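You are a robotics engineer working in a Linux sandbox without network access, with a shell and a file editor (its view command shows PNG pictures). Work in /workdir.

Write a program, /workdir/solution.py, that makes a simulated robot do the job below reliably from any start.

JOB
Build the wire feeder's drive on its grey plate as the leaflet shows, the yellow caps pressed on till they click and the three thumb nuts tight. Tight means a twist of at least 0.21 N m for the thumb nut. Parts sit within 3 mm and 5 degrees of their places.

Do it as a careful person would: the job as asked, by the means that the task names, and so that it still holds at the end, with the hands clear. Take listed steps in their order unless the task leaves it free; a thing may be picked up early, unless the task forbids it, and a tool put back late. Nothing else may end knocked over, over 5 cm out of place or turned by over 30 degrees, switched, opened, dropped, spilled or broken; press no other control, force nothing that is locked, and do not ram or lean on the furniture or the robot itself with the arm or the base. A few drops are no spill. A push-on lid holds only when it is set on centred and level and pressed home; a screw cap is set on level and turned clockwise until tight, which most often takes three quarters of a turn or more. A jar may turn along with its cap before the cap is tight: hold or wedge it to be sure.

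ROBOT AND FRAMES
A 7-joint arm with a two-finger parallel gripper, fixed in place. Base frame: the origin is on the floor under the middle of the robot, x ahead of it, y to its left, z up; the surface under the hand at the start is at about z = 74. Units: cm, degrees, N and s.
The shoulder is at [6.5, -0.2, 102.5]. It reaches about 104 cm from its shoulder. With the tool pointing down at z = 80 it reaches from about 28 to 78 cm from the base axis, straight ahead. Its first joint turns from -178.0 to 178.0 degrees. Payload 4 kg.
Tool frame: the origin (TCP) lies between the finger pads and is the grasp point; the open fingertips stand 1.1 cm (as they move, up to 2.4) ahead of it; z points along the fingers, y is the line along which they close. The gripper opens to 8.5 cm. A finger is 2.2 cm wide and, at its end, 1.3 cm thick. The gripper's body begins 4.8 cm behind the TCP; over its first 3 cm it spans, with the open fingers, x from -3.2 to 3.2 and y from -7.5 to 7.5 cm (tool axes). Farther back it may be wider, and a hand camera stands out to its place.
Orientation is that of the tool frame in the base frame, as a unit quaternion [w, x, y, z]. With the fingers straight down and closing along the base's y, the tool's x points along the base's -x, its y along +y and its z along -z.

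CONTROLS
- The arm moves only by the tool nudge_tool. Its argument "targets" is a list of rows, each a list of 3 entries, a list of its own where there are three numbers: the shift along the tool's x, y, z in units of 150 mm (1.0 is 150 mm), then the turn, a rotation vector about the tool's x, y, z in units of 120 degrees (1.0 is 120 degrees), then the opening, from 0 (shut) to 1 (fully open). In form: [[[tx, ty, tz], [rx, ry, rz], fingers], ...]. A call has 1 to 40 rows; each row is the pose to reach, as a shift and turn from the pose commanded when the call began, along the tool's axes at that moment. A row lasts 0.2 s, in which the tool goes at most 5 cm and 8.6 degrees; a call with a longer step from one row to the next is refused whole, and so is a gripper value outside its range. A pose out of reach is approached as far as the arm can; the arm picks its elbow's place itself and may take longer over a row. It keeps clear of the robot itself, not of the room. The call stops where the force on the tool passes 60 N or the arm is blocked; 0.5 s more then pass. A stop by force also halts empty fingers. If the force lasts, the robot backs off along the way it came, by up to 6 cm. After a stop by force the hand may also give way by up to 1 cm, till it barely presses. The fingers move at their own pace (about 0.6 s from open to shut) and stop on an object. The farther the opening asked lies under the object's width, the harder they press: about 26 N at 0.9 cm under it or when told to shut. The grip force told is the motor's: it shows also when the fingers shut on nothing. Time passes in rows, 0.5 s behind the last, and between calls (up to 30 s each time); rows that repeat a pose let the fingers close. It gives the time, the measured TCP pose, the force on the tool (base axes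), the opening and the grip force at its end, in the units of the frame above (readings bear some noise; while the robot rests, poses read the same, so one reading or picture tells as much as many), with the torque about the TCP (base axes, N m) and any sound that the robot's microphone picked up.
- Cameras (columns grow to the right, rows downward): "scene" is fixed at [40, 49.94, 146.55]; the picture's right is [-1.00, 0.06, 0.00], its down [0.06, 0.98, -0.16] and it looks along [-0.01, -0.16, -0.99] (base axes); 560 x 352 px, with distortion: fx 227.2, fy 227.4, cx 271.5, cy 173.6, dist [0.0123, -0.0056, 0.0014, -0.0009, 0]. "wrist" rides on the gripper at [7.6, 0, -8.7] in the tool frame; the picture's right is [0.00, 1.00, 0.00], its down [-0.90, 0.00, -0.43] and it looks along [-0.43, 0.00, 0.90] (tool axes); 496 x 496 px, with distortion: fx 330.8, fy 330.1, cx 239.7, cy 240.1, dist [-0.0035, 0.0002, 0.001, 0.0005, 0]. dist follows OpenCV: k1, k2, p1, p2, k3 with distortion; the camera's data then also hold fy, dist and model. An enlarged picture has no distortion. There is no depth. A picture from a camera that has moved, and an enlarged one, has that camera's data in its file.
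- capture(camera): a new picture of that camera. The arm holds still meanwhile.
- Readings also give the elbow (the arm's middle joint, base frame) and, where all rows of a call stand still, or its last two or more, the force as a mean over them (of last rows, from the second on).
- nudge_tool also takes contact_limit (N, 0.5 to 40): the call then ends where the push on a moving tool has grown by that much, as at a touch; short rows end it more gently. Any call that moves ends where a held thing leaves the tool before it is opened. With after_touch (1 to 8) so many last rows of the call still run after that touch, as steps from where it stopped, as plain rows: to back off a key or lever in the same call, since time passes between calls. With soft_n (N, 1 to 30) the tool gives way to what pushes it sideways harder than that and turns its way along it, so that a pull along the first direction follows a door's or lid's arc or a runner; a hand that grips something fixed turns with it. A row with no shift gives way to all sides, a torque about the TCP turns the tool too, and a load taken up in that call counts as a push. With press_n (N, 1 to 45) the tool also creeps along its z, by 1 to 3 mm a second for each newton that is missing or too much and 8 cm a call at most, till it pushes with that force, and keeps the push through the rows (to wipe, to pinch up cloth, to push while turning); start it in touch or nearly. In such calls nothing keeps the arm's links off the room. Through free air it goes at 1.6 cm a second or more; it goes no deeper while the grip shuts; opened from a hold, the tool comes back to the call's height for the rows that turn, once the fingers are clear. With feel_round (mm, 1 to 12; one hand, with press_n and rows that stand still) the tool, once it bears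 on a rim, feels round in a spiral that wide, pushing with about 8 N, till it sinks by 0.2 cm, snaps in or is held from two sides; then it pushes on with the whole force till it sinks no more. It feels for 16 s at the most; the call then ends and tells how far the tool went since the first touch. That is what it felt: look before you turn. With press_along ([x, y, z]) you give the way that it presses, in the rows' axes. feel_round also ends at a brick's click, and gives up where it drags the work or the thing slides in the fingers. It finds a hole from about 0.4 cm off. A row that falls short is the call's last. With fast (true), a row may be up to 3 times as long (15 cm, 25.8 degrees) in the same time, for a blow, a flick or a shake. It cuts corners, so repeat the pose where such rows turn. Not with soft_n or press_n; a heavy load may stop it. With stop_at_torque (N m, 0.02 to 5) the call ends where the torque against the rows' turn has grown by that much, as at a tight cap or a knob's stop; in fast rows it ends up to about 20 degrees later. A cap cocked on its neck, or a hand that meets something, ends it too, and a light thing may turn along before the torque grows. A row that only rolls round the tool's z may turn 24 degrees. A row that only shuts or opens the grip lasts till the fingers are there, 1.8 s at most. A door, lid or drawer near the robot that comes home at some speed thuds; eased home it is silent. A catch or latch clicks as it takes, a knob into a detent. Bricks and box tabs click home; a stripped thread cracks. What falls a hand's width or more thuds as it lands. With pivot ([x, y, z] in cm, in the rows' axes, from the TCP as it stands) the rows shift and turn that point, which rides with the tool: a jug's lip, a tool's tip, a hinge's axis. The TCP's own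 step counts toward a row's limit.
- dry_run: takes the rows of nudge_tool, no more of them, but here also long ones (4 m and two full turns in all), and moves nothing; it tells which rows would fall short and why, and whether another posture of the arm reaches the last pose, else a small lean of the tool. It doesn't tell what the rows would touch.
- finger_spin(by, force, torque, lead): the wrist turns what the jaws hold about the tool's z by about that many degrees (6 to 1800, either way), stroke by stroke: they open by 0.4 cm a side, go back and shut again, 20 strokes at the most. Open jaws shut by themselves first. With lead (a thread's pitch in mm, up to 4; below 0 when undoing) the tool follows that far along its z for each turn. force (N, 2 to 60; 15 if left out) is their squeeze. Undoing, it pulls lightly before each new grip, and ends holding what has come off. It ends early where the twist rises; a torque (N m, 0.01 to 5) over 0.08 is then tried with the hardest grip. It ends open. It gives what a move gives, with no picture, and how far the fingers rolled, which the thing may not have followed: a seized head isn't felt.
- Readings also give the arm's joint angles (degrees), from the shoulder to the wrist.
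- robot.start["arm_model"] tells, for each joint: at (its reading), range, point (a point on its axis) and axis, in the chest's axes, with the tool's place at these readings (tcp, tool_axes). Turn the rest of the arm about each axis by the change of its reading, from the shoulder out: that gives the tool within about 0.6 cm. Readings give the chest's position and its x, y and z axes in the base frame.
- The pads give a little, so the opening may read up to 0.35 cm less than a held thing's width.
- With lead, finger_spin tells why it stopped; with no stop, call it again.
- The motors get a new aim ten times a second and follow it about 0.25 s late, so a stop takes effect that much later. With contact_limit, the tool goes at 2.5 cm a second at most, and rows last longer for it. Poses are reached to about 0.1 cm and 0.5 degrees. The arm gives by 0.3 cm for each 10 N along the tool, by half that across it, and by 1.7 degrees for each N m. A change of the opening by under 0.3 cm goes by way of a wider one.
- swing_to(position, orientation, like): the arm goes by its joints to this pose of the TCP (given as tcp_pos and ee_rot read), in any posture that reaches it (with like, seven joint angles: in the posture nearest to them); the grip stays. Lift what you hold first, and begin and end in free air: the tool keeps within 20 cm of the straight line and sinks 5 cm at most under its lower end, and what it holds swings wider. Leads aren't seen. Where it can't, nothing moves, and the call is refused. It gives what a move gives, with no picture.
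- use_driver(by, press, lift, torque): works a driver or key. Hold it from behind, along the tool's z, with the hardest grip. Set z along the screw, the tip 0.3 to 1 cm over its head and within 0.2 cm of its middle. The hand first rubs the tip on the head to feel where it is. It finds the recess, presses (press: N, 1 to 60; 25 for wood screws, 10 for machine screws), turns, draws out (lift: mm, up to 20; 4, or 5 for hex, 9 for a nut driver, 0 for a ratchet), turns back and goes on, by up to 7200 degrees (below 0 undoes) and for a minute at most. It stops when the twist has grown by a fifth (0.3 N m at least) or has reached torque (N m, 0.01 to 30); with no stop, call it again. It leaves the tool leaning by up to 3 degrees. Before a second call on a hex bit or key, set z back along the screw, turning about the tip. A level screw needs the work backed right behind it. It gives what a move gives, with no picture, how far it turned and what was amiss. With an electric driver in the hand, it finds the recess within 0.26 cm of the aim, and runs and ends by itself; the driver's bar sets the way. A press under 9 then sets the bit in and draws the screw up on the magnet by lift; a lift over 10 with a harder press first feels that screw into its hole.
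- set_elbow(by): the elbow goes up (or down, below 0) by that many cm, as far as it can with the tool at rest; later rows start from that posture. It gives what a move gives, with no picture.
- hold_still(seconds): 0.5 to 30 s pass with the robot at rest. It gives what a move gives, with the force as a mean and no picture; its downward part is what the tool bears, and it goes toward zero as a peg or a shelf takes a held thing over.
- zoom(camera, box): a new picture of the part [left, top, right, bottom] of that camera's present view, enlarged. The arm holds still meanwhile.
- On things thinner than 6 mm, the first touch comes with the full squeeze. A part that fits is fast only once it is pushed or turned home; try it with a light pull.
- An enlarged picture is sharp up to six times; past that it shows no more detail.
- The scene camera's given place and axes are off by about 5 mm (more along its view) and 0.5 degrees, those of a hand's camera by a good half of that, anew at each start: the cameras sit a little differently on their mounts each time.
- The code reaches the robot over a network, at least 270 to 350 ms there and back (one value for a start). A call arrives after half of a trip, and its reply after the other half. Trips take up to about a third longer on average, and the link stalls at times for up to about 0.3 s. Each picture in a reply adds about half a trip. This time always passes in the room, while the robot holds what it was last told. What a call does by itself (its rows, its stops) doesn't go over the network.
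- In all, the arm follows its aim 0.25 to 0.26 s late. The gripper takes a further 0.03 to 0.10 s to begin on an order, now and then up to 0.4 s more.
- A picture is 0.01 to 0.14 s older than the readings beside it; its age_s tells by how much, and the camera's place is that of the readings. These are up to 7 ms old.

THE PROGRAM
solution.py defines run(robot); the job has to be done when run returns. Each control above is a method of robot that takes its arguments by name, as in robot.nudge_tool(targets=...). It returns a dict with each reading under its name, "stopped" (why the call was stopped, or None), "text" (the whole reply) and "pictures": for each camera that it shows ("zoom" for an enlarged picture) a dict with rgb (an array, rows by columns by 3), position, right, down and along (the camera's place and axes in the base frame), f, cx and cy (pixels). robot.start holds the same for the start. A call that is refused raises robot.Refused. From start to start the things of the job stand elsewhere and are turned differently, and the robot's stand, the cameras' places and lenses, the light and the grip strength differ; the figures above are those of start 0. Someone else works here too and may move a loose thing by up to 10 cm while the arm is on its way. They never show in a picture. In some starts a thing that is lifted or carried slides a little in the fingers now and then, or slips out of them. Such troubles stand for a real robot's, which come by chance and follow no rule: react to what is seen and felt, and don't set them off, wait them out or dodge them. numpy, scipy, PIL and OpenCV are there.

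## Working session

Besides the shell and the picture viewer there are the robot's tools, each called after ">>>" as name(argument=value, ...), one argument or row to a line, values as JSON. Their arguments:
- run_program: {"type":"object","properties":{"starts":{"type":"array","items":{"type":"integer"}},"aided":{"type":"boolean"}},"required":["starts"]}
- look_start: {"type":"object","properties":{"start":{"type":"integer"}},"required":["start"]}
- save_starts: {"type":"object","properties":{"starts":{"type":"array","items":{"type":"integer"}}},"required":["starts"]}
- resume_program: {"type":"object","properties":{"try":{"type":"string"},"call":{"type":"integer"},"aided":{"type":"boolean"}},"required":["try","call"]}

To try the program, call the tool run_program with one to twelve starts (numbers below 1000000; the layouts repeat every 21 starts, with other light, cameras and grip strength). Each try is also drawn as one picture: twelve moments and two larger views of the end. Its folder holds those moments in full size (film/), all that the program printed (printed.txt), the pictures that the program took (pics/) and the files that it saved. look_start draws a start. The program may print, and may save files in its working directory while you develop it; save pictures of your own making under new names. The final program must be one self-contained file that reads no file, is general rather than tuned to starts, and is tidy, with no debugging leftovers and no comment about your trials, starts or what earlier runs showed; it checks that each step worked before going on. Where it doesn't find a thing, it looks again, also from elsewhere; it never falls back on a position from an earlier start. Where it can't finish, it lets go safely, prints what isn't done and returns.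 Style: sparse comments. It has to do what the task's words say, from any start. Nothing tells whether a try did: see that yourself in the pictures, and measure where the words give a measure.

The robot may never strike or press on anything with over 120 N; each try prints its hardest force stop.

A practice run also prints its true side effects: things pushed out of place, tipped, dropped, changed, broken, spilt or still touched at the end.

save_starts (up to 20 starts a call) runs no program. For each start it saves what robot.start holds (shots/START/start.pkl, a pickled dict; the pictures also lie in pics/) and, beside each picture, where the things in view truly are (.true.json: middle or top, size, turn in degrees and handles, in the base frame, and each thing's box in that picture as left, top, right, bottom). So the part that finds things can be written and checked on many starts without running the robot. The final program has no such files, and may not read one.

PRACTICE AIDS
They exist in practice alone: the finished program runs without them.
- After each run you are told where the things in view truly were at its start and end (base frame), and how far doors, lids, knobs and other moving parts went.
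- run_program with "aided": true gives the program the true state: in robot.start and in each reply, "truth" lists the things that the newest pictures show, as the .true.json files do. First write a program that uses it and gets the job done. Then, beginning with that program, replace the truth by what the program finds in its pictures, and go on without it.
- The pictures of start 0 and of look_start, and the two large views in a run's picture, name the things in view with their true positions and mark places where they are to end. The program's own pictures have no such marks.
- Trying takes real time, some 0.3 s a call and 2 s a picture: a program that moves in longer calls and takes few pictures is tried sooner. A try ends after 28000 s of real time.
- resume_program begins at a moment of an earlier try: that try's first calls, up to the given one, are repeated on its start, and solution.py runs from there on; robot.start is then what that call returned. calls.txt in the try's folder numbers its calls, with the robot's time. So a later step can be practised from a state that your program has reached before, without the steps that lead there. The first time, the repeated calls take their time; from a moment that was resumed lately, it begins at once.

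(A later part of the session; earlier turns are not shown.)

```bash
cd /workdir; cat src/h_job.py
```

```text
# ---------------------------------------------------------------- the job

PITCH = 0.1
TIGHT = 0.21
FASTENERS = ("cap", "nut")
ATTEMPTS = 14


class Stuck(Exception):
    """Trying again wouldn't help."""


def sits_at(thing, place):
    wanted = Thing(thing.kind, place)
    return norm(thing.middle - wanted.middle) < 0.3 and alike(thing, wanted, 4.5)


class Fitter:
    def __init__(self, robot):
        self.arm = Arm(robot)
        self.cell = Cell(self.arm)
        self.plan = Planner(self.cell)
        self.near = None        # where the part in hand or sought was last
        self.slant = np.eye(4)  # what a free fit of the held part gets wrong
        self.usual_match = 1.0

    def complete(self, kind):
        """Whether all parts of this kind are accounted for."""
        known = self.cell.loose + self.cell.fitted
        return sum(thing.kind is kind for thing in known) >= sum(step.kind is kind for step in STEPS)

    def find(self, kind):
        """The loose parts of this kind, the nearest to the plate first."""
        cell = self.cell
        for distance in (44, 34, 52):
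            if kind in cell.fallen and not self.complete(kind):
                thing = cell.scan_plate(kind)
                note("ON PLATE", thing and (inv(cell.plate) @ thing.T)[:3, 3], thing and thing.tilt)
                if thing:
                    cell.add(thing)
            if cell.search(lambda: self.complete(kind), self.near, distance):
                break
            cell.fallen.add(kind)
        things = [thing for thing in cell.loose if thing.kind is kind]
        if not things:
            raise Stuck(f"no {kind.name} was found")
        return sorted(things, key=lambda thing: norm(thing.middle - cell.plate[:3, 3]))

    def approach(self, thing, grasp):
        """Brings the hand over the part and corrects its pose; returns whether the grasp still suits."""
        cell, arm, tool = self.cell, self.arm, thing.T @ grasp.hold
        note("grasp", thing.kind.name, thing.T[:3, 3], round(thing.tilt), grasp.rest, grasp.width, round(grasp.opening, 1), cell.kin.to_polar(tool))
        arm.opening, self.near = grasp.opening, cell.below(thing.middle)
        self.plan.failed.append(tool)
        cell.travel(backed(tool, STAND_OFF))
        self.plan.failed.pop()
        match = refit([cell.scan()], thing)
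        note("close look", (thing.T @ grasp.hold - tool)[:3, 3], turn_of(inv(tool) @ thing.T @ grasp.hold), round(match, 2))
        if match < 0.5:
            cell.loose = [other for other in cell.loose if other is not thing]
            self.plan.failed.append(tool)
            cell.scan()
            return False
        cell.add(thing)
        tool = thing.T @ grasp.hold
        return self.plan.room(tool, grasp.opening, cell.obstacles(thing), -tool[:3, 2]) > 0.12

    def pick(self, thing, grasp):
        cell, arm, tool = self.cell, self.arm, thing.T @ grasp.hold
        cell.loose.remove(thing)
        arm.move(backed(tool, 6.5))
        arm.move(tool, contact_limit=5, pace=0.3)
        if norm((arm.tool - tool)[:3, 3]) < 0.4:
            arm.grip(grasp.width - 1.3)
            note("width", arm.width, grasp.width)
        if abs(arm.width - grasp.width) > 0.4:
            self.plan.failed.append(tool)
            arm.grip(grasp.opening)
            arm.move(backed(tool, 4))
            raise Dropped(f"the fingers missed the {thing.kind.name}")
        self.plan.failed.clear()
        slide = (inv(tool) @ arm.tool)[:3, 3] * (1, 0, 1)
        arm.held = Thing(thing.kind, inv(grasp.hold @ pose(slide)))
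        self.slant, self.usual_match = np.eye(4), 1.0
        if grasp.rest is None:
            self.gauge_held()
        arm.move(shifted(arm.aim, 2.5 * Z), pace=1)

    def view_held(self):
        """A picture of the held part, the pose at which it is thought to be, and a function that fits it."""
        arm, kind, shape = self.arm, self.arm.held.kind, self.arm.held.kind.shape
        picture = arm.look(apply(arm.tool @ arm.held.T, shape.middle + 1.4 * (shape.corners - shape.middle)))
        picture.others, spin = self.cell.fixtures(), 1 if kind.period else 0.01
        note_picture(picture, kind=kind.name, guess=picture.tool @ arm.held.T)

        def fit_from(guess, reach, free=True):
            doubt = (0.3, 0.05, 0.3, 0.5, 4, spin) if free else (0.1, 0.05, 0.01, 0.1, 0.3, spin)
            return fit([picture], shape, guess, doubt, reach, picture.tool[:3, :3])

        return picture.tool, picture.tool @ arm.held.T, fit_from

    def gauge_held(self):
        """Finds how the part sits in the fingers while it still stands on the table."""
        tool, guess, fit_from = self.view_held()
        firm, match = fit_from(guess, 0.25, free=False)
        note("first", (firm - guess)[:3, 3] @ tool[:3, :3], round(match, 2))
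        if match > 0.5:
            self.arm.held.T = inv(tool) @ firm
            self.slant, self.usual_match = inv(fit_from(firm, 0.1)[0]) @ firm, match
            note("slant", self.slant[:3, 3], turn_of(self.slant))

    def follow_held(self):
        """Finds how the part sits in the fingers now; returns its pose, or None if it can't be made out."""
        tool, guess, fit_from = self.view_held()
        T, match = fit_from(guess, 0.25, free=False)
        if norm((T - guess)[:3, 3]) > 0.07 or match < self.usual_match - 0.25:
            starts = [guess @ inv(self.slant), T] + [shifted(guess, z * tool[:3, 2]) for z in (0.3, 0.6, 0.9)]
            free, other = max((fit_from(start, 0.4) for start in starts), key=lambda pair: pair[1])
            note("SLID", (T - guess)[:3, 3] @ tool[:3, :3], round(match, 2), round(self.usual_match, 2), "free", (free @ self.slant - guess)[:3, 3] @ tool[:3, :3], turn_of(free @ self.slant @ inv(guess)) @ tool[:3, :3], round(other, 2))
            if other > match + 0.05:
                T, match = free @ self.slant, other
        if match < 0.35:
            return None
        self.arm.held.T = inv(tool) @ T
        return T

    def set_down(self, rest):
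        """Puts the held part on a free place of the table, with that side up."""
        cell, arm, kind = self.cell, self.arm, self.arm.held.kind
        for _ in range(3):
            place = self.plan.resting_place(rest)
            note("set down", (inv(cell.plate) @ place)[:3, 3], rest)
            cell.travel(shifted(place @ inv(arm.held.T), 4 * Z))
            cell.scan()
            if cell.gap(kind.shape, place, cell.obstacles()) > 1:
                break
        before = arm.held.T
        if self.follow_held() is None or between(before[:3, 2], arm.held.T[:3, 2]) > 12:
            cell.fallen.add(kind)
        tool = place @ inv(arm.held.T)
        tips = apply(tool, hand_shape(round(arm.width, 1)).corners)[:, 2].min()
        tool = shifted(tool, max(0.0, cell.table + 0.45 - tips) * Z)
        if not arm.move(shifted(tool, 0.6 * Z), contact_limit=3)["stopped"]:
            arm.move(shifted(tool, -0.4 * Z), contact_limit=3, pace=0.2)
        cell.add(Thing(kind, place))
        arm.held = None
        arm.grip(min(FULL_OPENING, arm.width + 1.2))
        arm.move(backed(arm.aim, 4), pace=1)

    def put_aside(self):
        arm = self.arm
        arm.move(shifted(arm.aim, 6 * Z), pace=1)
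        up = (arm.tool @ arm.held.T)[2, :3]
        self.set_down(max(arm.held.kind.shape.rests, key=lambda rest: rest @ up))

    def line_up(self, place):
        """The tool's pose at which the held part would be at place."""
        arm, part = self.arm, self.follow_held()
        if part is not None:
            note("off", (inv(place) @ part)[:3, 3], turn_of(inv(place) @ part))
            if not arm.held.kind.period:
                place = place @ flat(0, 0, 0, heading((inv(place) @ part)[:3, 0]))
            seat = place @ inv(arm.held.T)
            if self.plan.room(seat, arm.width + RELEASE, self.cell.obstacles(), Z) > 0.03:
                return seat
        raise Setback(f"the {arm.held.kind.name} has shifted in the fingers")

    def insert(self, step):
        """Brings the held part down its pin or into its pocket; returns its pose and how far it stays above its seat."""
        cell, arm = self.cell, self.arm
        proud = {"nut": step.depth - 0.3, "cap": 0.6}.get(step.kind.name, 0.2)
        place, _ = self.plan.seating(step, inv(arm.held.T), arm.width)
        if place is None:
            raise Setback(f"there is no room for the hand to fit the {step.kind.name}")
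        seat = place @ inv(arm.held.T)
        cell.travel(shifted(seat, (step.depth + 2.5) * Z))
        for _ in range(3):
            for height in (1.5, 0.4):
                arm.move(shifted(seat, (step.depth + height) * Z), pace=0.4)
                seat = self.line_up(place)
            arm.move(shifted(seat, (step.depth + 0.15) * Z), shifted(seat, -0.3 * Z), contact_limit=5, pace=0.3)
            note("short", (arm.tool - seat)[:3, 3])
            if arm.tool[2, 3] - seat[2, 3] > proud:
                arm.move(arm.aim, rest=2, press_n=10, feel_round=3)
                note("FELT", (arm.tool - seat)[:3, 3])
            if arm.tool[2, 3] - seat[2, 3] < proud:
                return place, max(0.0, arm.tool[2, 3] - seat[2, 3])
        raise Setback(f"the {step.kind.name} didn't go on")

    def press_home(self):
        if "snap" not in self.arm.heard:
            self.arm.move(self.arm.aim, rest=8, press_n=20)
        if "snap" not in self.arm.heard:
            raise Setback("the cap didn't click")

    def tighten(self, place, rise):
        """Runs a thumb nut down its thread stroke by stroke, then twists it tight."""
        arm, grasp = self.arm, KINDS["nut"].grasps[0]
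        seat = shifted(tool_axes(heading(arm.aim[:3, 0])), apply(place, grasp.hold[:3, 3]))
        back, forth = self.plan.sweep(seat, grasp.width + RELEASE)
        note("sweep", back, forth, rise)
        if forth - back < 15:
            raise Setback("there is no room to turn the nut")

        def at(turn, height):
            return seat @ pose((0, 0, -height), (0, 0, turn))

        def regrip(squeeze):
            now = turn_of(inv(seat) @ arm.aim)[2]
            arm.move(at(now, rise), at(back, rise), opening=grasp.width + RELEASE, spin=22, rest=2, then=grasp.width - squeeze)

        arm.held, rolled = None, 0
        while rolled < 360 * 12:
            rolled, rise = rolled + forth - back, max(0.0, rise - PITCH * (forth - back) / 360)
            if arm.move(at(turn_of(inv(seat) @ arm.aim)[2], rise), at(forth, rise - 0.03), spin=22, stop_at_torque=0.12)["stopped"]:
                regrip(2.0)
                twists = [0.0]
                while np.mean(twists[-2:]) < TIGHT + 0.1 and len(twists) < (forth - back) / 3:
                    twists.append(arm.move(arm.aim @ pose(turn=(0, 0, 3)), spin=1.5)["moment"][2])
                note("twists", rolled, rise, twists)
                if np.convolve(twists, (0.5, 0.5)).max() > TIGHT + 0.04:
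                    return
            regrip(0.65)
        raise Stuck("the nut doesn't get tight")

    def let_go(self):
        arm = self.arm
        arm.held = None
        arm.grip(arm.width + RELEASE)
        arm.move(shifted(arm.aim, 3 * Z), shifted(arm.aim, 10 * Z), pace=2)

    def confirm(self, kind, place):
        """Whether pictures from two sides show the part in its place; if so, it counts as fitted."""
        cell, thing = self.cell, Thing(kind, place)
        pictures = [cell.look(circle(thing.middle, kind.shape.radius + 1)), cell.view_plate()]
        thing.T, match = fit(pictures, kind.shape, place, (0.1, 0.1, 0.3, 1, 1, 2 if kind.period else 0.01), 0.3)
        note("placed", (inv(place) @ thing.T)[:3, 3], turn_of(inv(place) @ thing.T), round(match, 2))
        note_picture(pictures[0], kind=kind.name, guess=place, T=thing.T, placed=True)
        if match < 0.45 or not sits_at(thing, place):
            thing = cell.scan_plate(kind)
            note("SECOND LOOK", thing and ((inv(place) @ thing.T)[:3, 3], turn_of(inv(place) @ thing.T)))
            if thing is None or not sits_at(thing, place):
                return False
        cell.fitted.append(Thing(kind, place))
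        cell.reference = pictures[1]
        return True

    def attempt(self, step):
        """Fits the step's part, or does one thing that has to come first; returns whether the part is fitted."""
        arm, cell, kind = self.arm, self.cell, step.kind
        if arm.held:
            self.put_aside()
        things = self.find(kind)
        if kind.name not in FASTENERS and sits_at(things[0], cell.plate @ step.place):
            cell.loose.remove(things[0])
            return self.confirm(kind, cell.plate @ step.place)
        thing, grasp = self.plan.choose(things)
        if not self.approach(thing, grasp):
            return False
        self.pick(thing, grasp)
        if grasp.rest is not None:
            self.set_down(grasp.rest)
            return False
        arm.heard.clear()
        place, rise = self.insert(step)
        if kind.name == "cap":
            self.press_home()
        if kind.name == "nut":
            self.tighten(place, rise)
        self.let_go()
        if self.confirm(kind, place):
            return True
        raise (Stuck if kind.name in FASTENERS else Dropped)(f"the {kind.name} isn't seen in its place")

    def fit_part(self, step):
        arm, cell, trouble = self.arm, self.cell, f"the {step.kind.name} couldn't be brought to its place"
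        for _ in range(ATTEMPTS):
            try:
                if self.attempt(step):
                    return
            except Dropped as setback:
                note("DROPPED", setback, apply(inv(cell.plate), arm.tool[:3, 3]))
                trouble, self.near = str(setback), cell.below(arm.tool[:3, 3])
                cell.fallen.add(step.kind)
                arm.move(shifted(arm.aim, 6 * Z))
            except Setback as setback:
                note("SETBACK", setback)
                trouble = str(setback)
        raise Stuck(trouble)

    def build(self, scene):
        cell = self.cell
        try:
            cell.set_up(scene)
        except Setback:
            cell.set_up(scene)
        cell.search(lambda: all(map(self.complete, KINDS.values())))
        note_survey(cell)
        for step in STEPS:
            note("=== STEP", step.kind.name, self.arm.robot.t)
            self.fit_part(step)

    def give_up(self):
        """Sets down what the hand holds and draws it clear."""
        arm = self.arm
        try:
            if arm.held:
                self.put_aside()
        except Setback:
            if arm.held:
                arm.move(shifted(arm.aim, -25 * Z), contact_limit=3)
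        self.let_go()


def run(robot):
    fitter, scene = Fitter(robot), robot.start["pictures"]["scene"]
    try:
        fitter.build(Picture(scene, given_pose(scene)))
        print("The drive is built: all parts are seated, both caps have clicked and the three nuts are tight.")
    except Exception as trouble:
        note_error()
        left = ", ".join(step.kind.name for step in STEPS[len(fitter.cell.fitted):])
        print(f"Stopped: {trouble}. Not fitted: {left}.")
        with suppress(Setback):
            fitter.give_up()
```

```bash
cd /workdir; cat src/e_arm.py src/f_cell.py
```

```text
# ---------------------------------------------------------------- the arm

MOUNT = frame((7.63, 0, -8.66), np.array([[0, 1, 0], [-0.9027, 0, -0.4303], [-0.4303, 0, 0.9027]]).T)
FULL_OPENING = 8.5


class Setback(Exception):
    """A step didn't work out; it may be tried again."""


class Dropped(Setback):
    """The part is neither in the fingers nor in its place."""


def view_from(target, distance, yaw, lean):
    """The tool's pose at which the hand camera looks at target from that distance."""
    camera = tool_axes(yaw, lean) @ pose(turn=turn_of(MOUNT))
    return shifted(camera, target - distance * camera[:3, 2]) @ inv(MOUNT)


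class Arm:
    def __init__(self, robot):
        self.robot, self.kin = robot, Kinematics(robot.start)
        self.lens = robot.start["pictures"]["wrist"]
        self.heard = set()
        self.read(robot.start)
        self.aim, self.opening = self.tool, FULL_OPENING
        self.held = None    # its pose is in the tool frame
        self.offsets, self.bias, self.mount_error = [], np.zeros(6), np.eye(4)

    def call(self, control, **arguments):
        try:
            return getattr(self.robot, control)(**arguments)
        except self.robot.Refused as refusal:
            raise Setback(f"{control} was refused ({refusal})") from refusal

    def read(self, reply):
        w, x, y, z = reply["ee_rot"]
        self.tool = frame(reply["tcp_pos"], Rotation.from_quat([x, y, z, w]).as_matrix())
        self.joints, self.width = np.array(reply["joint angles"]), reply["width"]
        self.heard.update(str(reply.get("heard", "")).replace(",", " ").split())
        return reply

    def settle(self, reply, goal):
        self.read(reply)
        arrived = not reply["stopped"] and norm((self.tool - goal)[:3, 3]) < 0.6
        self.aim = goal if arrived and norm(turn_of(inv(goal) @ self.tool)) < 2 else self.tool
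        if self.held and (self.width < self.opening + 0.4 or "left the tool" in (reply["stopped"] or "")):
            name, self.held = self.held.kind.name, None
            raise Dropped(f"the {name} slipped out of the fingers")
        return reply

    def targets(self, rows):
        """The (pose, opening) rows as the robot takes them; a turn runs on past half a turn without a jump."""
        found, last = [], np.zeros(3)
        for T, opening in rows:
            step = inv(self.aim) @ T
            turn = turn_of(step)
            last = min(turn, turn - 360 * unit(turn), key=lambda option: norm(option - last))
            found.append([(step[:3, 3] / 15).tolist(), (last / 120).tolist(), min(1.0, opening / FULL_OPENING)])
        return found

    def move(self, *goals, opening=None, pace=4.0, spin=8.2, rest=0, then=None, **options):
        """Straight lines through the goals, pace cm and spin degrees to a row; then is the opening to end with."""
        if opening is not None:
            self.opening = opening
        path = [self.aim]
        for goal in goals:
            at = path[-1]
            step = inv(at) @ goal
            n = max(1, math.ceil(norm(step[:3, 3]) / pace), math.ceil(norm(turn_of(step)) / spin))
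            path += [blend(at, goal, k / n) for k in range(1, n + 1)]
        rows = [(T, self.opening) for T in path[1:] + path[-1:] * rest]
        if then is not None:
            rows, self.opening = rows + [(path[-1], then)], then
        while True:
            piece = list(takewhile(lambda row: norm(turn_of(inv(self.aim) @ row[0])) < 170, rows[:40]))
            rows, end = rows[len(piece):], piece[-1][0]
            reply = self.settle(self.call("nudge_tool", targets=self.targets(piece), **options), end)
            if not rows or self.aim is not end:
                return reply

    def grip(self, opening):
        return self.move(self.aim, opening=max(0.0, opening), rest=1)

    def can_follow(self, path):
        rows = [(T, self.opening) for T in path[::-math.ceil(len(path) / 40)][::-1]]
        return "fall short" not in self.call("dry_run", targets=self.targets(rows))["text"]

    def raise_elbow(self):
        if abs(self.joints[2]) > 25:
            self.settle(self.call("set_elbow", by=20), self.aim)

    def look(self, points=None):
        """An enlarged picture of the points, or of the whole view. Its camera data also refine the tool's pose."""
        size = self.lens["rgb"].shape[0]
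        low, side = np.zeros(2), size
        if points is not None:
            p = apply(inv(self.tool @ MOUNT @ self.mount_error), points)
            uv = p[:, :2] / np.maximum(p[:, 2:], 1) * self.lens["f"] + (self.lens["cx"], self.lens["cy"])
            uv = uv.clip(0, size)
            side = float(np.clip(np.ptp(uv, axis=0).max(), size / 6, size))
            low = ((uv.min(0) + uv.max(0) - side) / 2).clip(0, size - side)
        data = self.call("zoom", camera="wrist", box=[*low.tolist(), *(low + side).tolist()])["pictures"]["zoom"]
        given, read = given_pose(data), self.tool @ MOUNT
        self.offsets.append(np.r_[(given - read)[:3, 3], turn_of(given @ inv(read))])
        picture = Picture(data, given, opening=self.width)
        self.correct(picture, given)
        if self.bias.any():
            self.aim = blend(self.aim, picture.tool, 0.5)
        return picture

    def correct(self, picture, given):
        camera = frame(given[:3, 3] - self.bias[:3], inv(pose(turn=self.bias[3:]))[:3, :3] @ given[:3, :3])
        picture.camera, picture.tool = camera @ self.mount_error, camera @ inv(MOUNT)

    def calibrate(self, pictures, plate):
        """Finds the camera data's offset from the readings, then the mount's error; returns the plate and match."""
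        self.bias = np.mean(self.offsets, axis=0)
        for picture in pictures:
            self.correct(picture, picture.camera)
        plate, self.mount_error, match = fit_plate_and_mount(pictures, plate)
        return plate, match
# ---------------------------------------------------------------- what is where

class Cell:
    """The plate, the leaflet and the parts, and ways for the hand between them."""

    def __init__(self, arm):
        self.arm, self.kin = arm, arm.kin
        self.plate = self.leaflet = self.wood = None
        self.loose, self.fitted = [], []
        self.fallen = set()     # kinds of which one may have been tipped over
        self.ground = []        # points at which the table is known to be
        self.reference = None   # the plate from above, as the last step left it

    @property
    def table(self):
        return TABLE_HEIGHT if self.plate is None else self.plate[2, 3] - PLATE_HEIGHT

    def on_table(self, x, y):
        return apply(self.plate, (x, y, -PLATE_HEIGHT))

    def below(self, point):
        return np.r_[point[:2], self.table]

    def inland(self, point):
        """How far inside the known part of the table a point lies."""
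        return cv2.pointPolygonTest(cv2.convexHull(np.float32(self.ground)[:, :2].copy()), tuple(point[:2].tolist()), True)

    def fixtures(self):
        found = [(PLATE, self.plate), (LEAFLET, self.leaflet)] + [thing.body for thing in self.fitted]
        return [(shape, T) for shape, T in found if T is not None]

    def obstacles(self, without=None):
        return self.fixtures() + [thing.body for thing in self.loose if thing is not without]

    @staticmethod
    def gap(shape, T, obstacles):
        """The least distance between a shape and the obstacles; at most 3."""
        least, middle = 3.0, apply(T, shape.middle)
        for other, place in obstacles:
            if norm(apply(place, other.middle) - middle) < shape.radius + other.radius + least:
                least = min(least, other.distance(apply(inv(place) @ T, shape.skin)))
        return least

    def clearance(self, tool, opening, obstacles, load=None):
        """The room left around the hand and what it carries; the wrist is held to a wider margin."""
        gaps = [self.gap(hand_shape(round(opening, 1)), tool, obstacles), self.gap(WRIST, tool, obstacles) - 0.5]
        return min(gaps + ([self.gap(load.kind.shape, tool @ load.T, obstacles)] if load else []))

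    def way(self, start, end, bow):
        """Polar poses from start to end, bowed outward by so much and as low as clears everything; or None."""
        arm, change = self.arm, np.abs(end - start)
        count = math.ceil(max(change[0] / 3, change[1] / 3.5 + abs(bow), (change[3:].sum() + change[0]) / 7.5, 1))
        stops = np.linspace(start, end, count + 1)
        stops[:, 1] += bow * np.sin(np.linspace(0, np.pi, count + 1))
        if arm.held:
            stops[1:-1, 2] = min(start[2], end[2])
        obstacles = self.obstacles() + [(TABLE, pose(self.table * Z))]
        for stop in stops:
            while True:
                T = self.kin.pulled_in(self.kin.from_polar(stop))
                if self.kin.in_reach(T) and self.clearance(T, arm.opening, obstacles, arm.held) > 1.8:
                    break
                stop[2] += 1.5
                if stop[2] > self.table + 50:
                    return None
        apart = np.abs(np.subtract.outer(np.arange(count + 1), np.arange(count + 1)))
        stops[:, 2] = (stops[:, 2] - 5 * np.maximum(0, apart - 1)).max(1)
        return stops

    def exposure(self, stops):
        """What a slip along this way would cost: the height of the fall, and more near the table's edge."""
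        return sum(stop[2] - self.table + 4 * max(0, 3 - self.inland(self.kin.from_polar(stop)[:3, 3])) for stop in stops)

    def route(self, goal):
        """Round the shoulder to the goal. A part is carried low, and beside other things rather than over them."""
        start, end = (self.kin.to_polar(T) for T in (self.arm.aim, goal))
        start[5] = self.arm.joints[6] + wrap(start[5] - self.arm.joints[6])
        ways = (stops for stops in (self.way(start, end, bow) for bow in (0, 6, -6, -14)) if stops is not None)
        if self.arm.held:
            ways = sorted(ways, key=self.exposure)
        for stops in ways:
            for lift in (0, 8, 18):
                path = [self.kin.pulled_in(shifted(self.kin.from_polar(stop), lift * Z)) for stop in stops] + [goal]
                if self.arm.can_follow(path):
                    return path[:1] * 2 + path[1:-1] + path[-2:]
        raise Setback("no clear way for the hand")

    def travel(self, goal):
        self.arm.move(*self.route(goal), pace=2.5 if self.arm.held else 4.5)
        if norm((self.arm.aim - goal)[:3, 3]) > 0.01:
            raise Setback("the arm didn't get there")
        self.arm.raise_elbow()

    def viewpoint(self, point, distance):
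        """A reachable pose that shows the point in the upper half of the picture, as steeply as can be."""
        for lean in (*range(15, 65, 5), 10, 5, 0):
            T = view_from(point, distance, self.kin.bearing(point), lean) @ pose((-4, 0, 0))
            if self.kin.easy(T) and self.clearance(T, FULL_OPENING, self.fixtures()) > 2:
                return T
        raise Setback("the place can't be looked at")

    def look(self, points=None):
        picture, held = self.arm.look(points), self.arm.held
        picture.others = self.fixtures() + ([(held.kind.shape, picture.tool @ held.T)] if held else [])
        return picture

    def locate_plate(self, scene):
        """Finds the plate, first where the scene camera shows it, else by looking round with the hand's."""
        top = TABLE_HEIGHT + PLATE_HEIGHT
        guess, _ = find_plate(scene, scene.locate([scene.K[:2, 2]], top)[0], top)
        around = [apply(flat(*self.kin.shoulder[:2], top, bearing), (45, 0, 0)) for bearing in (0, 35, 70, -35)]
        for point in [apply(guess, (0, 2, 0))] + around:
            T = view_from(point, 46, self.kin.bearing(point), 27)
            if not self.kin.easy(T):
                continue
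            self.travel(T)
            picture = self.arm.look()
            plate, score = find_plate(picture, point, top)
            plate, match = fit([picture], PLATE, plate, (1, 1, 0.5, 0.01, 0.01, 3), 0.5)
            if score > 0.5 and match > 0.6:
                self.plate = plate
                return picture
        raise Setback("the plate wasn't found")

    def set_up(self, scene):
        """Finds the plate, the table's colour and the leaflet, and calibrates the hand camera on the plate."""
        overview = self.locate_plate(scene)
        uv = overview.project([self.on_table(x, y) for x in range(-36, 37, 2) for y in range(-12, 22, 2) if abs(x) > 15])
        u, v = uv[overview.inside(uv)].astype(int).T
        self.wood = np.median(overview.tones[v, u, :2][~overview.covered(0)[v, u]], axis=0)
        self.locate_leaflet(overview)
        pictures, ahead = [overview], heading(self.plate[:3, 1])
        corners = apply(self.plate, [(x, y, 0) for x in (-11.5, 11.5) for y in (-6.5, 8)])
        for x, yaw, lean in ((0, 0, 45), (-9, 0, 0), (0, 80, 0), (9, 0, 0), (0, -80, 0)):
            T = view_from(apply(self.plate, (x, 1, 0)), 25, ahead + yaw, lean)
            if self.kin.easy(T):
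                self.travel(T)
                pictures.append(self.arm.look(corners))
        self.plate, match = self.arm.calibrate(pictures, self.plate)
        if match < 0.65:
            raise Setback("the plate's pose isn't certain")
        self.locate_leaflet(overview)
        self.ground = list(corners)
        self.reference = self.view_plate()

    def locate_leaflet(self, picture):
        leaflet, score = find_leaflet(picture, self.plate, self.wood)
        self.leaflet = leaflet if score > 0.4 else None

    def view_plate(self):
        self.arm.opening = FULL_OPENING
        self.travel(self.viewpoint(apply(self.plate, (0, 2, 0)), 36))
        return self.look(apply(self.plate, [(x, y, 3) for x in (-12.5, 12.5) for y in (-7.5, 12)]))

    def add(self, thing):
        """Notes a loose part, in place of any that it overlaps."""
        self.loose = [other for other in self.loose if norm(other.middle - thing.middle) > 1.8
                      and self.gap(*thing.body, [other.body]) > -0.4] + [thing]

    def scan(self):
        """Takes a picture, forgets the parts that have left their places on the table and adds the new ones."""
        picture = self.look()
        tones, wooden = table_tones(picture, self.wood)
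        covered = picture.covered(4)
        for thing in list(self.loose):
            shown = picture.silhouette(*thing.body)
            if picture.inside(picture.project(thing.middle), 10) and (shown & ~covered).sum() > 0.5 * shown.sum():
                colour = evidence_for(thing.kind, tones, wooden)[shown & ~covered].mean()
                if colour < 0.1 and refit([picture], replace(thing)) < 0.6:
                    self.loose.remove(thing)
        cut = picture.silhouette(*picture.hand, 7) | ~np.pad(np.ones(np.array(covered.shape) - 6, bool), 3)
        if self.arm.held:
            cut |= picture.silhouette(*picture.others[-1], 7)
        pixels = picture.K[0, 0] / (picture.eye[2] - self.table)
        strange = grown(grown(wooden < 0.25, -1), 1) & table_mask(wooden) & ~covered
        for _ in range(2):
            known = list(self.loose)
            for thing in known:
                strange &= ~picture.silhouette(*thing.body, 0.5 * pixels)
            for blob in blobs(strange, 1.0 * pixels ** 2):
                _, depth, _, middle = cv2.minMaxLoc(cv2.distanceTransform(np.uint8(blob), cv2.DIST_L2, 3))
                if not (blob & cut).any() and depth > 0.3 * pixels and blob.sum() < 120 * pixels ** 2:
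                    if not self.examine(picture.locate([middle], self.table + 1)[0] - Z):
                        strange &= ~blob
        return picture

    def examine(self, point):
        picture = self.look(circle(point + Z, 8))
        known = [replace(thing) for thing in self.loose if norm(thing.middle - point) < 10]
        thing = identify(picture, point, self.wood, self.fallen, [thing for thing in known if refit([picture], thing) > 0.65])
        if thing and self.gap(*thing.body, self.fixtures()) > -2:
            self.add(thing)
            self.ground.append(thing.middle)
            return thing
        return None

    def scan_plate(self, kind):
        """Looks for a part of that kind that has fallen on the plate; returns it or None."""
        pictures = [self.view_plate()]
        top = pictures[0]
        density = top.density(self.plate[:3, 3])
        changed = filled(changes(self.reference, top, self.plate) & ~top.silhouette(*top.hand, 8), 0.3 * density)
        on_plate = top.silhouette(PLATE, self.plate, -3)
        patches = blobs(grown(grown(changed, -0.2 * density), 0.2 * density), 1.5 * density ** 2)
        patches = [patch for patch in patches if on_plate[patch].mean() > 0.3]
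        if not patches:
            return None
        point = top.locate([np.argwhere(patches[0]).mean(0)[::-1]], self.plate[2, 3] + 1)[0] - Z
        for yaw in (-65, 65, 0):
            T = view_from(point + 2 * Z, 26, self.kin.bearing(point) + yaw, -10)
            if len(pictures) < 3 and self.kin.easy(T) and self.clearance(T, FULL_OPENING, self.fixtures()) > 2:
                self.travel(T)
                pictures.append(self.look(circle(point + 2 * Z, kind.shape.radius + 4)))
        places = [self.plate @ step.place for step in STEPS[len(self.fitted):] if step.kind is kind]
        return identify_on_plate(pictures, point, kind, changed & grown(patches[0], density), self.wood, places)

    def search(self, wanted, near=None, distance=44):
        """Looks over the table, starting near a point if given, until wanted() holds."""
        spots = [(-36, 14), (-36, -6), (0, -10), (0, 17), (36, -6), (36, 14), (20, 24), (-20, 24), (-48, 28), (48, 28),
                 (18, 2), (-18, 2), (-52, 0), (52, 0)]
        points = [self.on_table(*spot) for spot in spots]
        if near is not None:
            points = [near] + sorted(points, key=lambda point: norm(point - near))
        for point in points:
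            if wanted():
                break
            with suppress(Setback):
                self.travel(self.viewpoint(point, distance))
                self.scan()
        return wanted()
```

```bash
cd /workdir; cat src/g_plan.py src/b_models.py
```

```text
# ---------------------------------------------------------------- grasps

STAND_OFF = 9.0
RELEASE = 0.6


def pinch_grasps(kind, up, pinch, axis, approach):
    """(merit, grasp) for a few places of the pads that clear the table now, and nearly so when the part is set down."""
    shape, tip = kind.shape, finger_tip(pinch.width)
    R = np.c_[np.cross(axis, approach), axis, approach]
    patch, skin, centre = pinch.patch @ R, shape.skin @ R, shape.centre_of_mass @ R
    low, high, y = patch.min(0), patch.max(0), patch[0, 1]
    x, z = (m.ravel() for m in np.meshgrid(np.arange(low[0] - 0.6, high[0] + 0.7, 0.2), np.arange(low[2] + 0.4, high[2] + 1.3, 0.1)))

    def under_pads(points, margin):
        depth = z[:, None] - points[:, 2]
        return (np.abs(x[:, None] - points[:, 0]) < 1.1 + margin) & (depth > -margin) & (depth < 3.5 + 30 * max(0, margin))

    covered = pinch.size * under_pads(patch, -0.15).mean(1)
    blocked = under_pads(skin[np.abs(np.abs(skin[:, 1] - y) - pinch.width / 2 - 1.05) < 0.9], 0.15).any(1)
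    ups = np.vstack([up, shape.rests]) @ R
    floors = (shape.corners @ R @ ups.T).min(0)
    origins = np.c_[x, np.full_like(x, y), z - tip]
    lowest = np.minimum((hand_shape(round(pinch.width, 1)).corners @ ups.T).min(0) - 0.3 * np.abs(ups[:, 1]),
                        (WRIST.corners @ ups.T).min(0) - 1.0)
    leans = np.degrees(np.arccos(np.clip(-ups[:, 2], -1, 1)))
    drops = np.maximum(0, 0.2 + floors - lowest - origins @ ups.T)
    clear = (drops < 0.9) & (leans < 62) & (np.abs(ups[:, 1]) < 0.6)
    costs = 0.012 * leans + np.abs(ups[:, 1]) + 3 * drops
    merits = np.minimum(covered, 1.2) - 0.15 * np.hypot(x - centre[0], y - centre[1]) - 0.02 * (z - low[2]) - costs[:, 0]
    merits = np.where(clear[:, 1:] & (clear[:, 0] & (drops[:, 0] == 0) & ~blocked & (covered > 0.25))[:, None],
                      merits[:, None] + 10 * shape.rests @ kind.best_up - costs[:, 1:], -np.inf)
    for best in {np.argmax(merits + bias[:, None]) for bias in (0 * x, x, -x, -2 * z)}:
        n, rest = divmod(best, len(shape.rests))
        if merits[n, rest] > -np.inf:
            yield merits[n, rest], Grasp(pinch.width, frame(R @ origins[n], R), rest=shape.rests[rest])


@lru_cache(None)
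def turning_grasps(kind, up):
    """(merit, grasp) for the ways to take a part that lies with that side up, the best first."""
    up, found = unit(up), []
    for pinch in kind.pinches:
        for axis in pinch.axes[np.abs(pinch.axes @ up) < 0.6]:
            for lean in range(-60, 61, 10):
                approach = apply(pose(turn=axis * lean), unit(axis * (axis @ up) - up))
                found += pinch_grasps(kind, up, pinch, axis, approach)
    return sorted(found, key=lambda pair: -pair[0])


def canted(thing, ranked):
    """The grasps tipped a little toward one finger, for more reach or room."""
    for merit, grasp in ranked:
        pads = pose((0, 0, finger_tip(grasp.width) - 0.5))
        for cant in (-10, 10):
            hold = grasp.hold @ pads @ pose(turn=(cant, 0, 0)) @ inv(pads)
            if apply(thing.T @ hold, hand_shape(round(grasp.width + 1.6, 1)).corners)[:, 2].min() > thing.bottom + 0.2:
                yield merit, replace(grasp, hold=hold)


class Planner:
    def __init__(self, cell):
        self.cell, self.kin = cell, cell.kin
        self.failed = []    # poses of the tool at which a grasp has come to nothing

    def twist(self, T):
        return abs(self.kin.to_polar(T)[5])

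    def next_step(self, kind):
        return next((step for step in STEPS[len(self.cell.fitted):] if step.kind is kind), None)

    def room(self, tool, opening, obstacles, way):
        """The least room around the hand as it comes and goes along way, or below zero where it can't reach."""
        if self.twist(tool) > 168 or not all(self.kin.in_reach(shifted(tool, way * k)) for k in (0, STAND_OFF)):
            return -1.0
        least = 3.0
        for k in (0, 1.5, 3.5, 6, STAND_OFF):
            least = min(least, self.cell.clearance(shifted(tool, way * k), opening, obstacles))
            if least < 0:
                break
        return least

    def seating(self, step, hold, width):
        """The part's pose in its place, turned so that the hand has the most room, and that turn's merit."""
        obstacles, best = self.cell.obstacles(), (None, -np.inf)
        for yaw in np.arange(0, 360, step.kind.period or 5):
            place = self.cell.plate @ step.place @ flat(0, 0, 0, yaw)
            twist = self.twist(place @ hold)
            if twist < 150 and 0.45 - 0.001 * twist > best[1]:
                room = self.room(place @ hold, width + RELEASE, obstacles, Z)
                merit = min(room, 0.45) - 0.001 * twist
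                if room > 0.12 and merit > best[1]:
                    best = place, merit
        return best

    def workable(self, thing, ranked):
        """Those of the (merit, grasp) pairs for which the hand has room where the part lies."""
        obstacles = self.cell.obstacles(without=thing)
        for merit, grasp in ranked:
            tool = thing.T @ grasp.hold
            if any(norm((tool - other)[:3, 3]) < 1 and norm(turn_of(inv(other) @ tool)) < 20 for other in self.failed):
                continue
            for opening in (min(FULL_OPENING, grasp.width + 1.6), grasp.width + 0.7):
                room = self.room(tool, opening, obstacles, -tool[:3, 2])
                if room > 0.22 and self.cell.clearance(tool, opening, [thing.body]) > 0.08:
                    if self.kin.solve(tool) is not None:
                        merit += min(room, 1.0) + 0.5 * (opening - grasp.width) + self.kin.easy(tool)
                        yield merit, replace(grasp, opening=opening)
                    break

    def fitting_grasp(self, thing):
        step = self.next_step(thing.kind)
        if not (step and thing.standing):
            return None
        ranked = [(-0.003 * self.twist(thing.T @ grasp.hold) - 0.5 * grasp.hold[2, 3], grasp) for grasp in thing.kind.grasps]
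        ranked = [(merit + (3 * self.seating(step, grasp.hold, grasp.width)[1] if thing.kind.period else 0), grasp)
                  for merit, grasp in self.workable(thing, ranked)]
        merit, grasp = max(ranked, key=lambda pair: pair[0], default=(-np.inf, None))
        return grasp if merit > -np.inf else None

    def moving_grasp(self, thing):
        """A grasp with which to set the part down elsewhere, as nearly upright as can be."""
        ranked = [(merit - 0.003 * self.twist(thing.T @ grasp.hold), grasp) for merit, grasp in turning_grasps(thing.kind, thing.up)]
        ranked.sort(key=lambda pair: -pair[0])
        for options in (ranked, canted(thing, ranked)):
            found = list(islice(self.workable(thing, options), 25))
            if found:
                return max(found, key=lambda pair: pair[0])[1]
        return None

    def choose(self, things):
        """One of the parts with a grasp for it, or else a neighbour that is in the way, to be set aside."""
        for thing in things:
            grasp = self.fitting_grasp(thing) or self.moving_grasp(thing)
            if grasp:
                return thing, grasp
        for other in sorted(self.cell.loose, key=lambda other: norm(other.middle - things[0].middle)):
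            if other not in things and self.cell.gap(*other.body, [things[0].body]) < 3:
                grasp = self.moving_grasp(other)
                if grasp:
                    return other, grasp
        self.failed.clear()
        raise Setback(f"the {things[0].kind.name} can't be grasped where it lies")

    def promising(self, thing):
        """Whether the part could be fitted from where it lies, or at least turned more upright."""
        if thing.standing:
            grasp = self.fitting_grasp(thing)
            return grasp is not None and self.kin.easy(thing.T @ grasp.hold)
        better = [pair for pair in turning_grasps(thing.kind, thing.up) if (pair[1].rest - thing.up) @ thing.kind.best_up > 0.15]
        return any(self.kin.easy(thing.T @ grasp.hold) for _, grasp in self.workable(thing, better[:60]))

    def resting_place(self, rest):
        """A free place on the table where the held part can be set down with that side up and taken again."""
        cell, arm, held = self.cell, self.cell.arm, self.cell.arm.held
        obstacles, lying = cell.obstacles(), held.kind.shape.lying(rest)
        spots = [cell.on_table(side * x, y) for side in (-1, 1) for x in range(20, 46, 3) for y in range(-3, 22, 3)]
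        spots = [spot for spot in spots if cell.inland(spot) > 0]
        spots.sort(key=lambda spot: norm(spot - arm.aim[:3, 3]) + 3 * abs(norm((spot - self.kin.shoulder)[:2]) - 53))
        possible = []
        for margin in (2.9, 1.5):
            for spot in spots:
                ahead = self.kin.bearing(spot) - heading((lying @ inv(held.T))[:3, 0])
                for yaw in (0, 45, -45, 90, -90, 135, -135):
                    thing = Thing(held.kind, flat(*spot, ahead + yaw) @ lying)
                    tool = thing.T @ inv(held.T)
                    if (cell.gap(*thing.body, obstacles) > margin and self.kin.easy(tool)
                            and self.room(tool, arm.width + 1.2, obstacles, Z) > 0.8):
                        if self.promising(thing):
                            return thing.T
                        possible.append(thing.T)
                        if len(possible) == 40:
                            return possible[0]
        if not possible:
            raise Setback("no room to set the part down")
        return possible[0]

    def sweep(self, tool, opening):
        """How far the hand can roll back and forth about the fingers."""
        obstacles = self.cell.obstacles()

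        def free(turn):
            return self.room(tool @ pose(turn=(0, 0, turn)), opening, obstacles, Z) > 0.2

        return [side * 5 * len(list(takewhile(free, range(5 * side, 55 * side, 5 * side)))) for side in (-1, 1)]
# ---------------------------------------------------------------- the kit

def gear_shape(disc, disc_top, hub, top, bore):
    shape = Shape().turned((0, 0, 0), [(0, disc), (disc_top, disc)], rings=[])
    shape.ring(0 * Z, disc - 0.08, count=29).ring(disc_top * Z, disc - 0.12, count=19)
    return shape.turned((0, 0, 0), [(disc_top, hub), (top, hub)]).ring(top * Z, bore).ring(0 * Z, bore)


def roll_shape(radius):
    shape = Shape().turned((0, 0, 0), [(0, radius - 0.11), (0.12, radius), (1.87, radius), (1.99, radius - 0.11)])
    for z, bore in ((0, 0.61), (0.08, 0.53), (1.91, 0.53), (1.99, 0.61)):
        shape.ring(z * Z, bore)
    return shape


def guide_shape(kind):
    shape = Shape().box(-0.88, 0.88, -0.78, 0.78, 0, 3.98)
    nose = [(0.88, 0.4), (1.6, 0.4), (2.6, 0.18)]
    if kind != "outlet":
        shape.turned(3 * Z, nose, [2], X)
    if kind != "inlet":
        shape.turned(3 * Z, nose, [2], -X)
    if kind == "inlet":
        shape.turned(3 * Z, [(0.88, 0.4), (1.4, 0.4)], [], -X).turned(3 * Z, [(1.4, 0.4), (2.4, 0.9)], [1], -X)
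    if kind == "outlet":
        shape.turned(3 * Z, [(1.0, 0.65), (1.6, 0.65)], [], X, outline=False)
        shape.turned(3 * Z, [(1.6, 0.4), (2.75, 0.4)], [1], X)
    return shape


def arm_shape(side):
    shape = Shape()
    for x0, x1, top in ((-1.1, 6.5, 1.8), (6.5, 7.5, 0.65), (7.5, 8.2, 1.8)):
        shape.box(*sorted((side * x0, side * x1)), -1, 1, 0, top)
    boss = [(-1.1, -1), (-1.1, -4.75), (-0.47, -5.4), (0.47, -5.4), (1.1, -4.75), (1.1, -1)]
    shape.prism([(side * 2.2 + x, y) for x, y in boss], 0, 1.8)
    axle = (side * 2.2, -4.3, 0)
    shape.turned(axle, [(1.8, 0.8), (1.97, 0.8)]).turned(axle, [(1.97, 0.5), (4.15, 0.5)])
    shape.turned(axle, [(4.15, 0.4), (4.8, 0.4), (5.0, 0.3)], [2])
    for z in (0, 1.8):
        shape.ring(z * Z, 0.55).ring(side * 4.6 * X + z * Z, 0.47)
    return shape


def cap_shape():
    return Shape(0.15).turned((0, 0, 0), [(0, 0.93), (1.05, 0.95), (1.35, 0.95), (1.62, 0.72)], [0, 1, 2]).ring(0 * Z, 0.5)


def nut_shape():
    shape = Shape(0.15).turned((0, 0, 0), [(0.3, 1.47), (1.95, 1.47), (2.13, 1.31)], [2])
    return shape.turned((0, 0, 0), [(0, 1.0), (0.3, 1.0)], [], outline=False).ring(0 * Z, 0.45)


def lever_shape():
    shape = Shape().turned((0, 0, 0), [(0, 0.89), (2.12, 0.89)]).ring(2.12 * Z, 0.44).ring(0 * Z, 0.44)
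    shape.turned(1.1 * Z, [(0.89, 0.33), (4.8, 0.33)], [], Y).turned(1.1 * Z, [(4.8, 0.7), (5.9, 0.7)], [0], Y)
    return shape.turned(1.1 * Z, [(5.9, 0.83), (6.2, 1.12), (8.5, 1.12), (8.8, 0.83)], [0, 3], Y)


def bridge_shape():
    shape = Shape().box(-3, 3, -1, 1, 0, 1.02)
    for x, radius in ((-1.8, 0.55), (0, 0.46), (1.8, 0.55)):
        shape.ring(x * X, radius).ring(x * X + 1.02 * Z, radius)
    return shape


def plate_shape():
    """The bare plate; its frame has the middle pocket at the origin and the labels toward -y."""
    shape = Shape(0.3).box(-11.5, 11.5, -6.55, 10.95, -1.5, 0, edges=False)
    shape.box(-11, 11, -6, 10.4, -PLATE_HEIGHT, -1.5, edges=False).box(-2.7, 2.7, 10, 12.4, -PLATE_HEIGHT, -1.2, edges=False)
    for x in (-8.3, 0, 8.3):
        shape.box(x - 1.235, x + 1.235, -1.135, 1.135, 0, 1.0).loop(rectangle(x - 0.93, x + 0.93, -0.83, 0.83), 1.0)
    pins = [(0, -3.55, 0.4, 0, 2.45), (0, 6.2, 0.4, 0, 4.23)]
    for side in (-1, 1):
        shape.box(side * 10 - 2.1, side * 10 + 2.1, -7.5, 12.0, -PLATE_HEIGHT, 0.7 - PLATE_HEIGHT, edges=False)
        shape.loop(rectangle(side * 9 - 2.01, side * 9 + 2.01, -5.655, -4.335), 0)
        shape.turned((side * 4, -2.05, 0), [(0, 0.5), (3.95, 0.5)], [])
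        pins += [(side * 4, -2.05, 0.4, 3.95, 5.32), (side * 1.8, 6.2, 0.5, 0, 2.57),
                 (side * 6.4, 6.2, 0.4, 0, 1.65), (side * 8.8, 2.8, 0.4, 0, 2.4)]
    for x, y, radius, foot, top in pins:
        shape.turned((x, y, 0), [(foot, radius), (top - 0.2, radius), (top, radius - 0.1)], [2])
    return shape


def finger_tip(opening):
    """How far the tips stand ahead of the TCP; the fingers ride on links, so they advance as they shut."""
    return math.sqrt(5.75 ** 2 - (opening / 2 - 0.57) ** 2) - 3.3


@lru_cache(None)
def hand_shape(opening):
    shape = Shape()
    y, tip = opening / 2, finger_tip(opening)
    crank = math.radians(40) - math.asin((y - 0.57) / 5.75)
    elbow = (3.06 + 3.2 * math.cos(crank - 0.12), -8.35 + 3.2 * math.sin(crank - 0.12))
    heel = [(y + 2.7, tip - 4.45), (y + 3.3, tip - 4.9), (y + 3.3, tip - 5.9), (y + 1.9, tip - 5.9)]
    pieces = [(1.1, [(y, tip), (y + 0.65, tip), (y + 1.3, tip - 0.65), (y + 1.3, tip - 3.8), (y, tip - 3.8)]),
              (0.9, rectangle(y + 1.3, y + 3.55, tip - 5.9, tip - 3.35)),
              (1.35, [(y, tip - 3.8), (y + 1.5, tip - 3.8), (y, tip - 5.1)] + heel),
              (1.35, heel + [(elbow[0] + 0.8, elbow[1] + 0.5), (elbow[0] + 0.8, elbow[1] - 0.8), (3.0, -9.3)]),
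              (1.95, [(y + 0.1, tip - 3.9), (y + 1.4, tip - 3.9), (2.2, -8.0), (0.7, -7.5)])]
    for side in (-1, 1):
        for half, outline in pieces:
            shape.solid([(x, side * y, z) for y, z in outline for x in (-half, half)])
    return shape.box(-3.2, 3.2, -4.3, 4.3, -9.4, -5.8)


def wrist_shape():
    shape = Shape().box(-5.5, 10, -1.6, 1.6, -12.5, -8.4).turned((0, 0, 0), [(-14, 4.3), (-7.5, 3.9)])
    return shape.turned((1.5, 0, 0), [(-32, 6.6), (-13.8, 6.6)])


class Pinch:
    """Where both pads can bear, as a value or a range for x, y and z: two flat faces, or the axis of a round part."""

    def __init__(self, width, *spans):
        self.width = width
        lengths = np.array([np.ptp(span) for span in spans])
        ticks = [np.linspace(np.min(span), np.max(span), 1 + math.ceil(length / 0.15)) for span, length in zip(spans, lengths)]
        self.patch = np.stack(np.meshgrid(*ticks), -1).reshape(-1, 3)
        self.size = max(1.0, lengths[lengths > 0].prod())
        across = np.eye(3)[lengths == 0]
        angles = np.radians(np.arange(0, 360, 180 if len(across) == 1 else 15))
        self.axes = np.outer(np.cos(angles), across[0]) + np.outer(np.sin(angles), across[-1])


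@dataclass(eq=False)
class Grasp:
    width: float
    hold: np.ndarray            # the tool's pose on the part
    opening: float = 0.0
    rest: np.ndarray = None     # the side up with which the part is then set down; None if it is fitted


@dataclass(eq=False)
class Kind:
    name: str
    shape: Shape
    tone: tuple     # log red/green, log blue/green and log green, less those of the table
    period: float   # the turn after which it looks the same again; 0 if it is round
    grasps: list    # those to fit it with
    pinches: list   # those to fetch it or turn it over with
    reversible: bool = False
    best_up: tuple = (0, 0, 1)  # the nearer to this its upper side, the sooner it can be stood upright

    @property
    def tolerance(self):
        return 0.17 + 0.35 * abs(self.tone[0]), 0.17 + 0.4 * abs(self.tone[1])

    @cached_property
    def sides(self):
        """The directions that may point up when it lies or leans anyhow, as far as they look different."""
        found = []
        for up in [*self.shape.rests, *directions(90)]:
            twins = [apply(flat(0, 0, 0, yaw), up) for yaw in np.arange(0, 360, self.period or 5)]
            if (up[2] > -0.1 or not self.reversible) and all(between(twin, other) > 14 for twin in twins for other in found):
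                found.append(up)
        return found


@dataclass(eq=False)
class Thing:
    kind: Kind
    T: np.ndarray

    @property
    def middle(self):
        return apply(self.T, self.kind.shape.middle)

    @property
    def up(self):
        return tuple(self.T[2, :3].round(2))

    @property
    def tilt(self):
        return between(self.T[:3, 2], Z)

    @property
    def bottom(self):
        return apply(self.T, self.kind.shape.corners)[:, 2].min()

    @property
    def standing(self):
        """Upright on the table, as the parts are laid out."""
        return self.tilt < 0.3 and self.bottom < TABLE_HEIGHT + 2

    @property
    def body(self):
        return self.kind.shape, self.T


@dataclass(eq=False)
class Step:
    kind: Kind
    place: np.ndarray   # in the plate's frame
    depth: float        # how far it goes down its pin or pocket


def from_above(width, tips, headings=range(0, 360, 15), x=0.0, aside=0.0):
    """Grasps with the finger tips at that height on the part."""
    return [Grasp(width, flat(x, 0, tips + finger_tip(width)) @ tool_axes(yaw) @ pose((aside, 0, 0))) for yaw in headings]


def disc_pinches(diameter, low, high, height):
    return [Pinch(diameter, 0, 0, (low, high)), Pinch(height, (-0.7, 0.7), (-0.7, 0.7), height / 2)]


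def guide_kind(name, tone, period, left, right):
    pinches = [Pinch(1.56, (-0.8, 0.8), 0, (0.1, 3.9)), Pinch(right - left, (left + right) / 2, (-0.25, 0.25), (2.75, 3.25)),
               Pinch(3.98, (-0.8, 0.8), (-0.7, 0.7), 2.0)]
    return Kind(f"{name} guide", guide_shape(name), tone, period, from_above(1.56, 2.5, (0, 180)), pinches)


def arm_kind(colour, tone, side):
    pinches = [Pinch(2.0, (side * 3.4, side * 6.5), 0, (0, 1.8)), Pinch(2.0, (-1.1, 1.1), 0, (0, 1.8)),
               Pinch(2.2, side * 2.2, (-4.7, -1.1), (0, 1.8)), Pinch(1.0, side * 2.2, -4.3, (2.0, 4.1)),
               Pinch(1.8, (side * -1.1, side * 6.5), (-1, 1), 0.9), Pinch(1.8, (side * 1.1, side * 3.3), (-3.4, -1), 0.9)]
    return Kind(f"{colour} arm", arm_shape(side), tone, 360, from_above(2.0, 0.35, (0, 180), side * 4.8), pinches)


TABLE_HEIGHT, PLATE_HEIGHT = 74.0, 7.0
STEEL, BRASS = (-0.19, 0.27, 0.0), (0.06, -0.59, -0.2)
LEAFLET = Shape().solid([(x, y, z) for x in (-21.2, 21.2) for y, z in ((0, 0), (0, 0.4), (15.2, 26.8), (16.5, 26.8), (19.3, 0))])
PLATE, WRIST, TABLE = plate_shape(), wrist_shape(), Shape().box(-200, 200, -200, 200, -9, 0, edges=False)
KINDS = {kind.name: kind for kind in (
    Kind("gear", gear_shape(2.45, 1.3, 1.2, 1.98, 0.53), STEEL, 0, from_above(4.7, 0.3),
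         disc_pinches(4.7, 0, 1.3, 1.98) + [Pinch(2.4, 0, 0, (1.3, 2.0))]),
    Kind("pinion", gear_shape(1.83, 1.25, 1.0, 2.48, 0.43), BRASS, 0, from_above(2.0, 1.5),
         disc_pinches(3.55, 0, 1.25, 2.48) + [Pinch(2.0, 0, 0, (1.25, 2.48))]),
    guide_kind("inlet", (-0.13, 0.2, 0.4), 360, -2.4, 2.6),
    guide_kind("centre", (-0.83, -0.16, -0.3), 180, -2.6, 2.6),
    guide_kind("outlet", BRASS, 360, -2.6, 2.75),
    Kind("drive roll", roll_shape(1.98), (-0.05, -0.41, 0.0), 0, from_above(4.0, 0.6), disc_pinches(4.0, 0.1, 1.9, 2.0), True),
    arm_kind("red", (0.82, 0.19, -0.7), -1),
    arm_kind("blue", (-0.49, 0.8, -0.4), 1),
    Kind("bridge", bridge_shape(), STEEL, 180, from_above(2.0, 0.25, (0, 180)),
         [Pinch(2.0, (-3, 3), 0, (0, 1)), Pinch(6.0, 0, (-1, 1), (0, 1)), Pinch(1.0, (-3, 3), (-1, 1), 0.5)], True),
    Kind("pressure roll", roll_shape(1.78).ring(Z, 1.79), (-0.23, 0.36, -1.2), 0, from_above(3.55, 0.9, aside=0.4),
         disc_pinches(3.55, 0.1, 1.9, 2.0), True),
    Kind("cap", cap_shape(), (0.05, -0.95, 0.2), 0, from_above(1.9, 0.35), disc_pinches(1.9, 0, 1.35, 1.6)),
    Kind("lever", lever_shape(), (-0.19, 0.28, -0.45), 360,
         [grasp for tips in (0.9, 1.3) for side in (-1, 1)
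          for grasp in from_above(1.8, tips, side * np.array([70, 80, 100, 110]), aside=0.4 * side)],
         [Pinch(2.2, 0, (6.2, 8.5), 1.1), Pinch(0.7, 0, (1.0, 4.7), 1.1), Pinch(1.8, 0, 0, (0, 2.1))], True, (0, -0.5, 1)),
    Kind("nut", nut_shape(), (-0.2, 0.31, -0.9), 0, from_above(2.9, 0.7), disc_pinches(2.9, 0.3, 1.95, 2.15)),
)}

STEPS = [Step(KINDS[name], flat(x, y, z), depth) for name, x, y, z, depth in (
    ("gear", -4, -2.05, 0, 5.3), ("gear", 4, -2.05, 0, 5.3), ("pinion", 0, -3.55, 0, 2.45),
    ("inlet guide", -8.3, 0, 0, 1.0), ("centre guide", 0, 0, 0, 1.0), ("outlet guide", 8.3, 0, 0, 1.0),
    ("drive roll", -4, -2.05, 2, 3.3), ("drive roll", 4, -2.05, 2, 3.3),
    ("red arm", -1.8, 6.2, 0, 2.55), ("blue arm", 1.8, 6.2, 0, 2.55), ("bridge", 0, 6.2, 1.8, 2.4),
    ("pressure roll", -4, 1.9, 2, 3.0), ("pressure roll", 4, 1.9, 2, 3.0),
    ("cap", -4, 1.9, 4, 1.0), ("cap", 4, 1.9, 4, 1.0),
    ("lever", -8.8, 2.8, 0, 2.4), ("lever", 8.8, 2.8, 0, 2.4),
    ("nut", -4, -2.05, 4, 1.3), ("nut", 4, -2.05, 4, 1.3), ("nut", 0, 6.2, 2.8, 1.4),
)]
```

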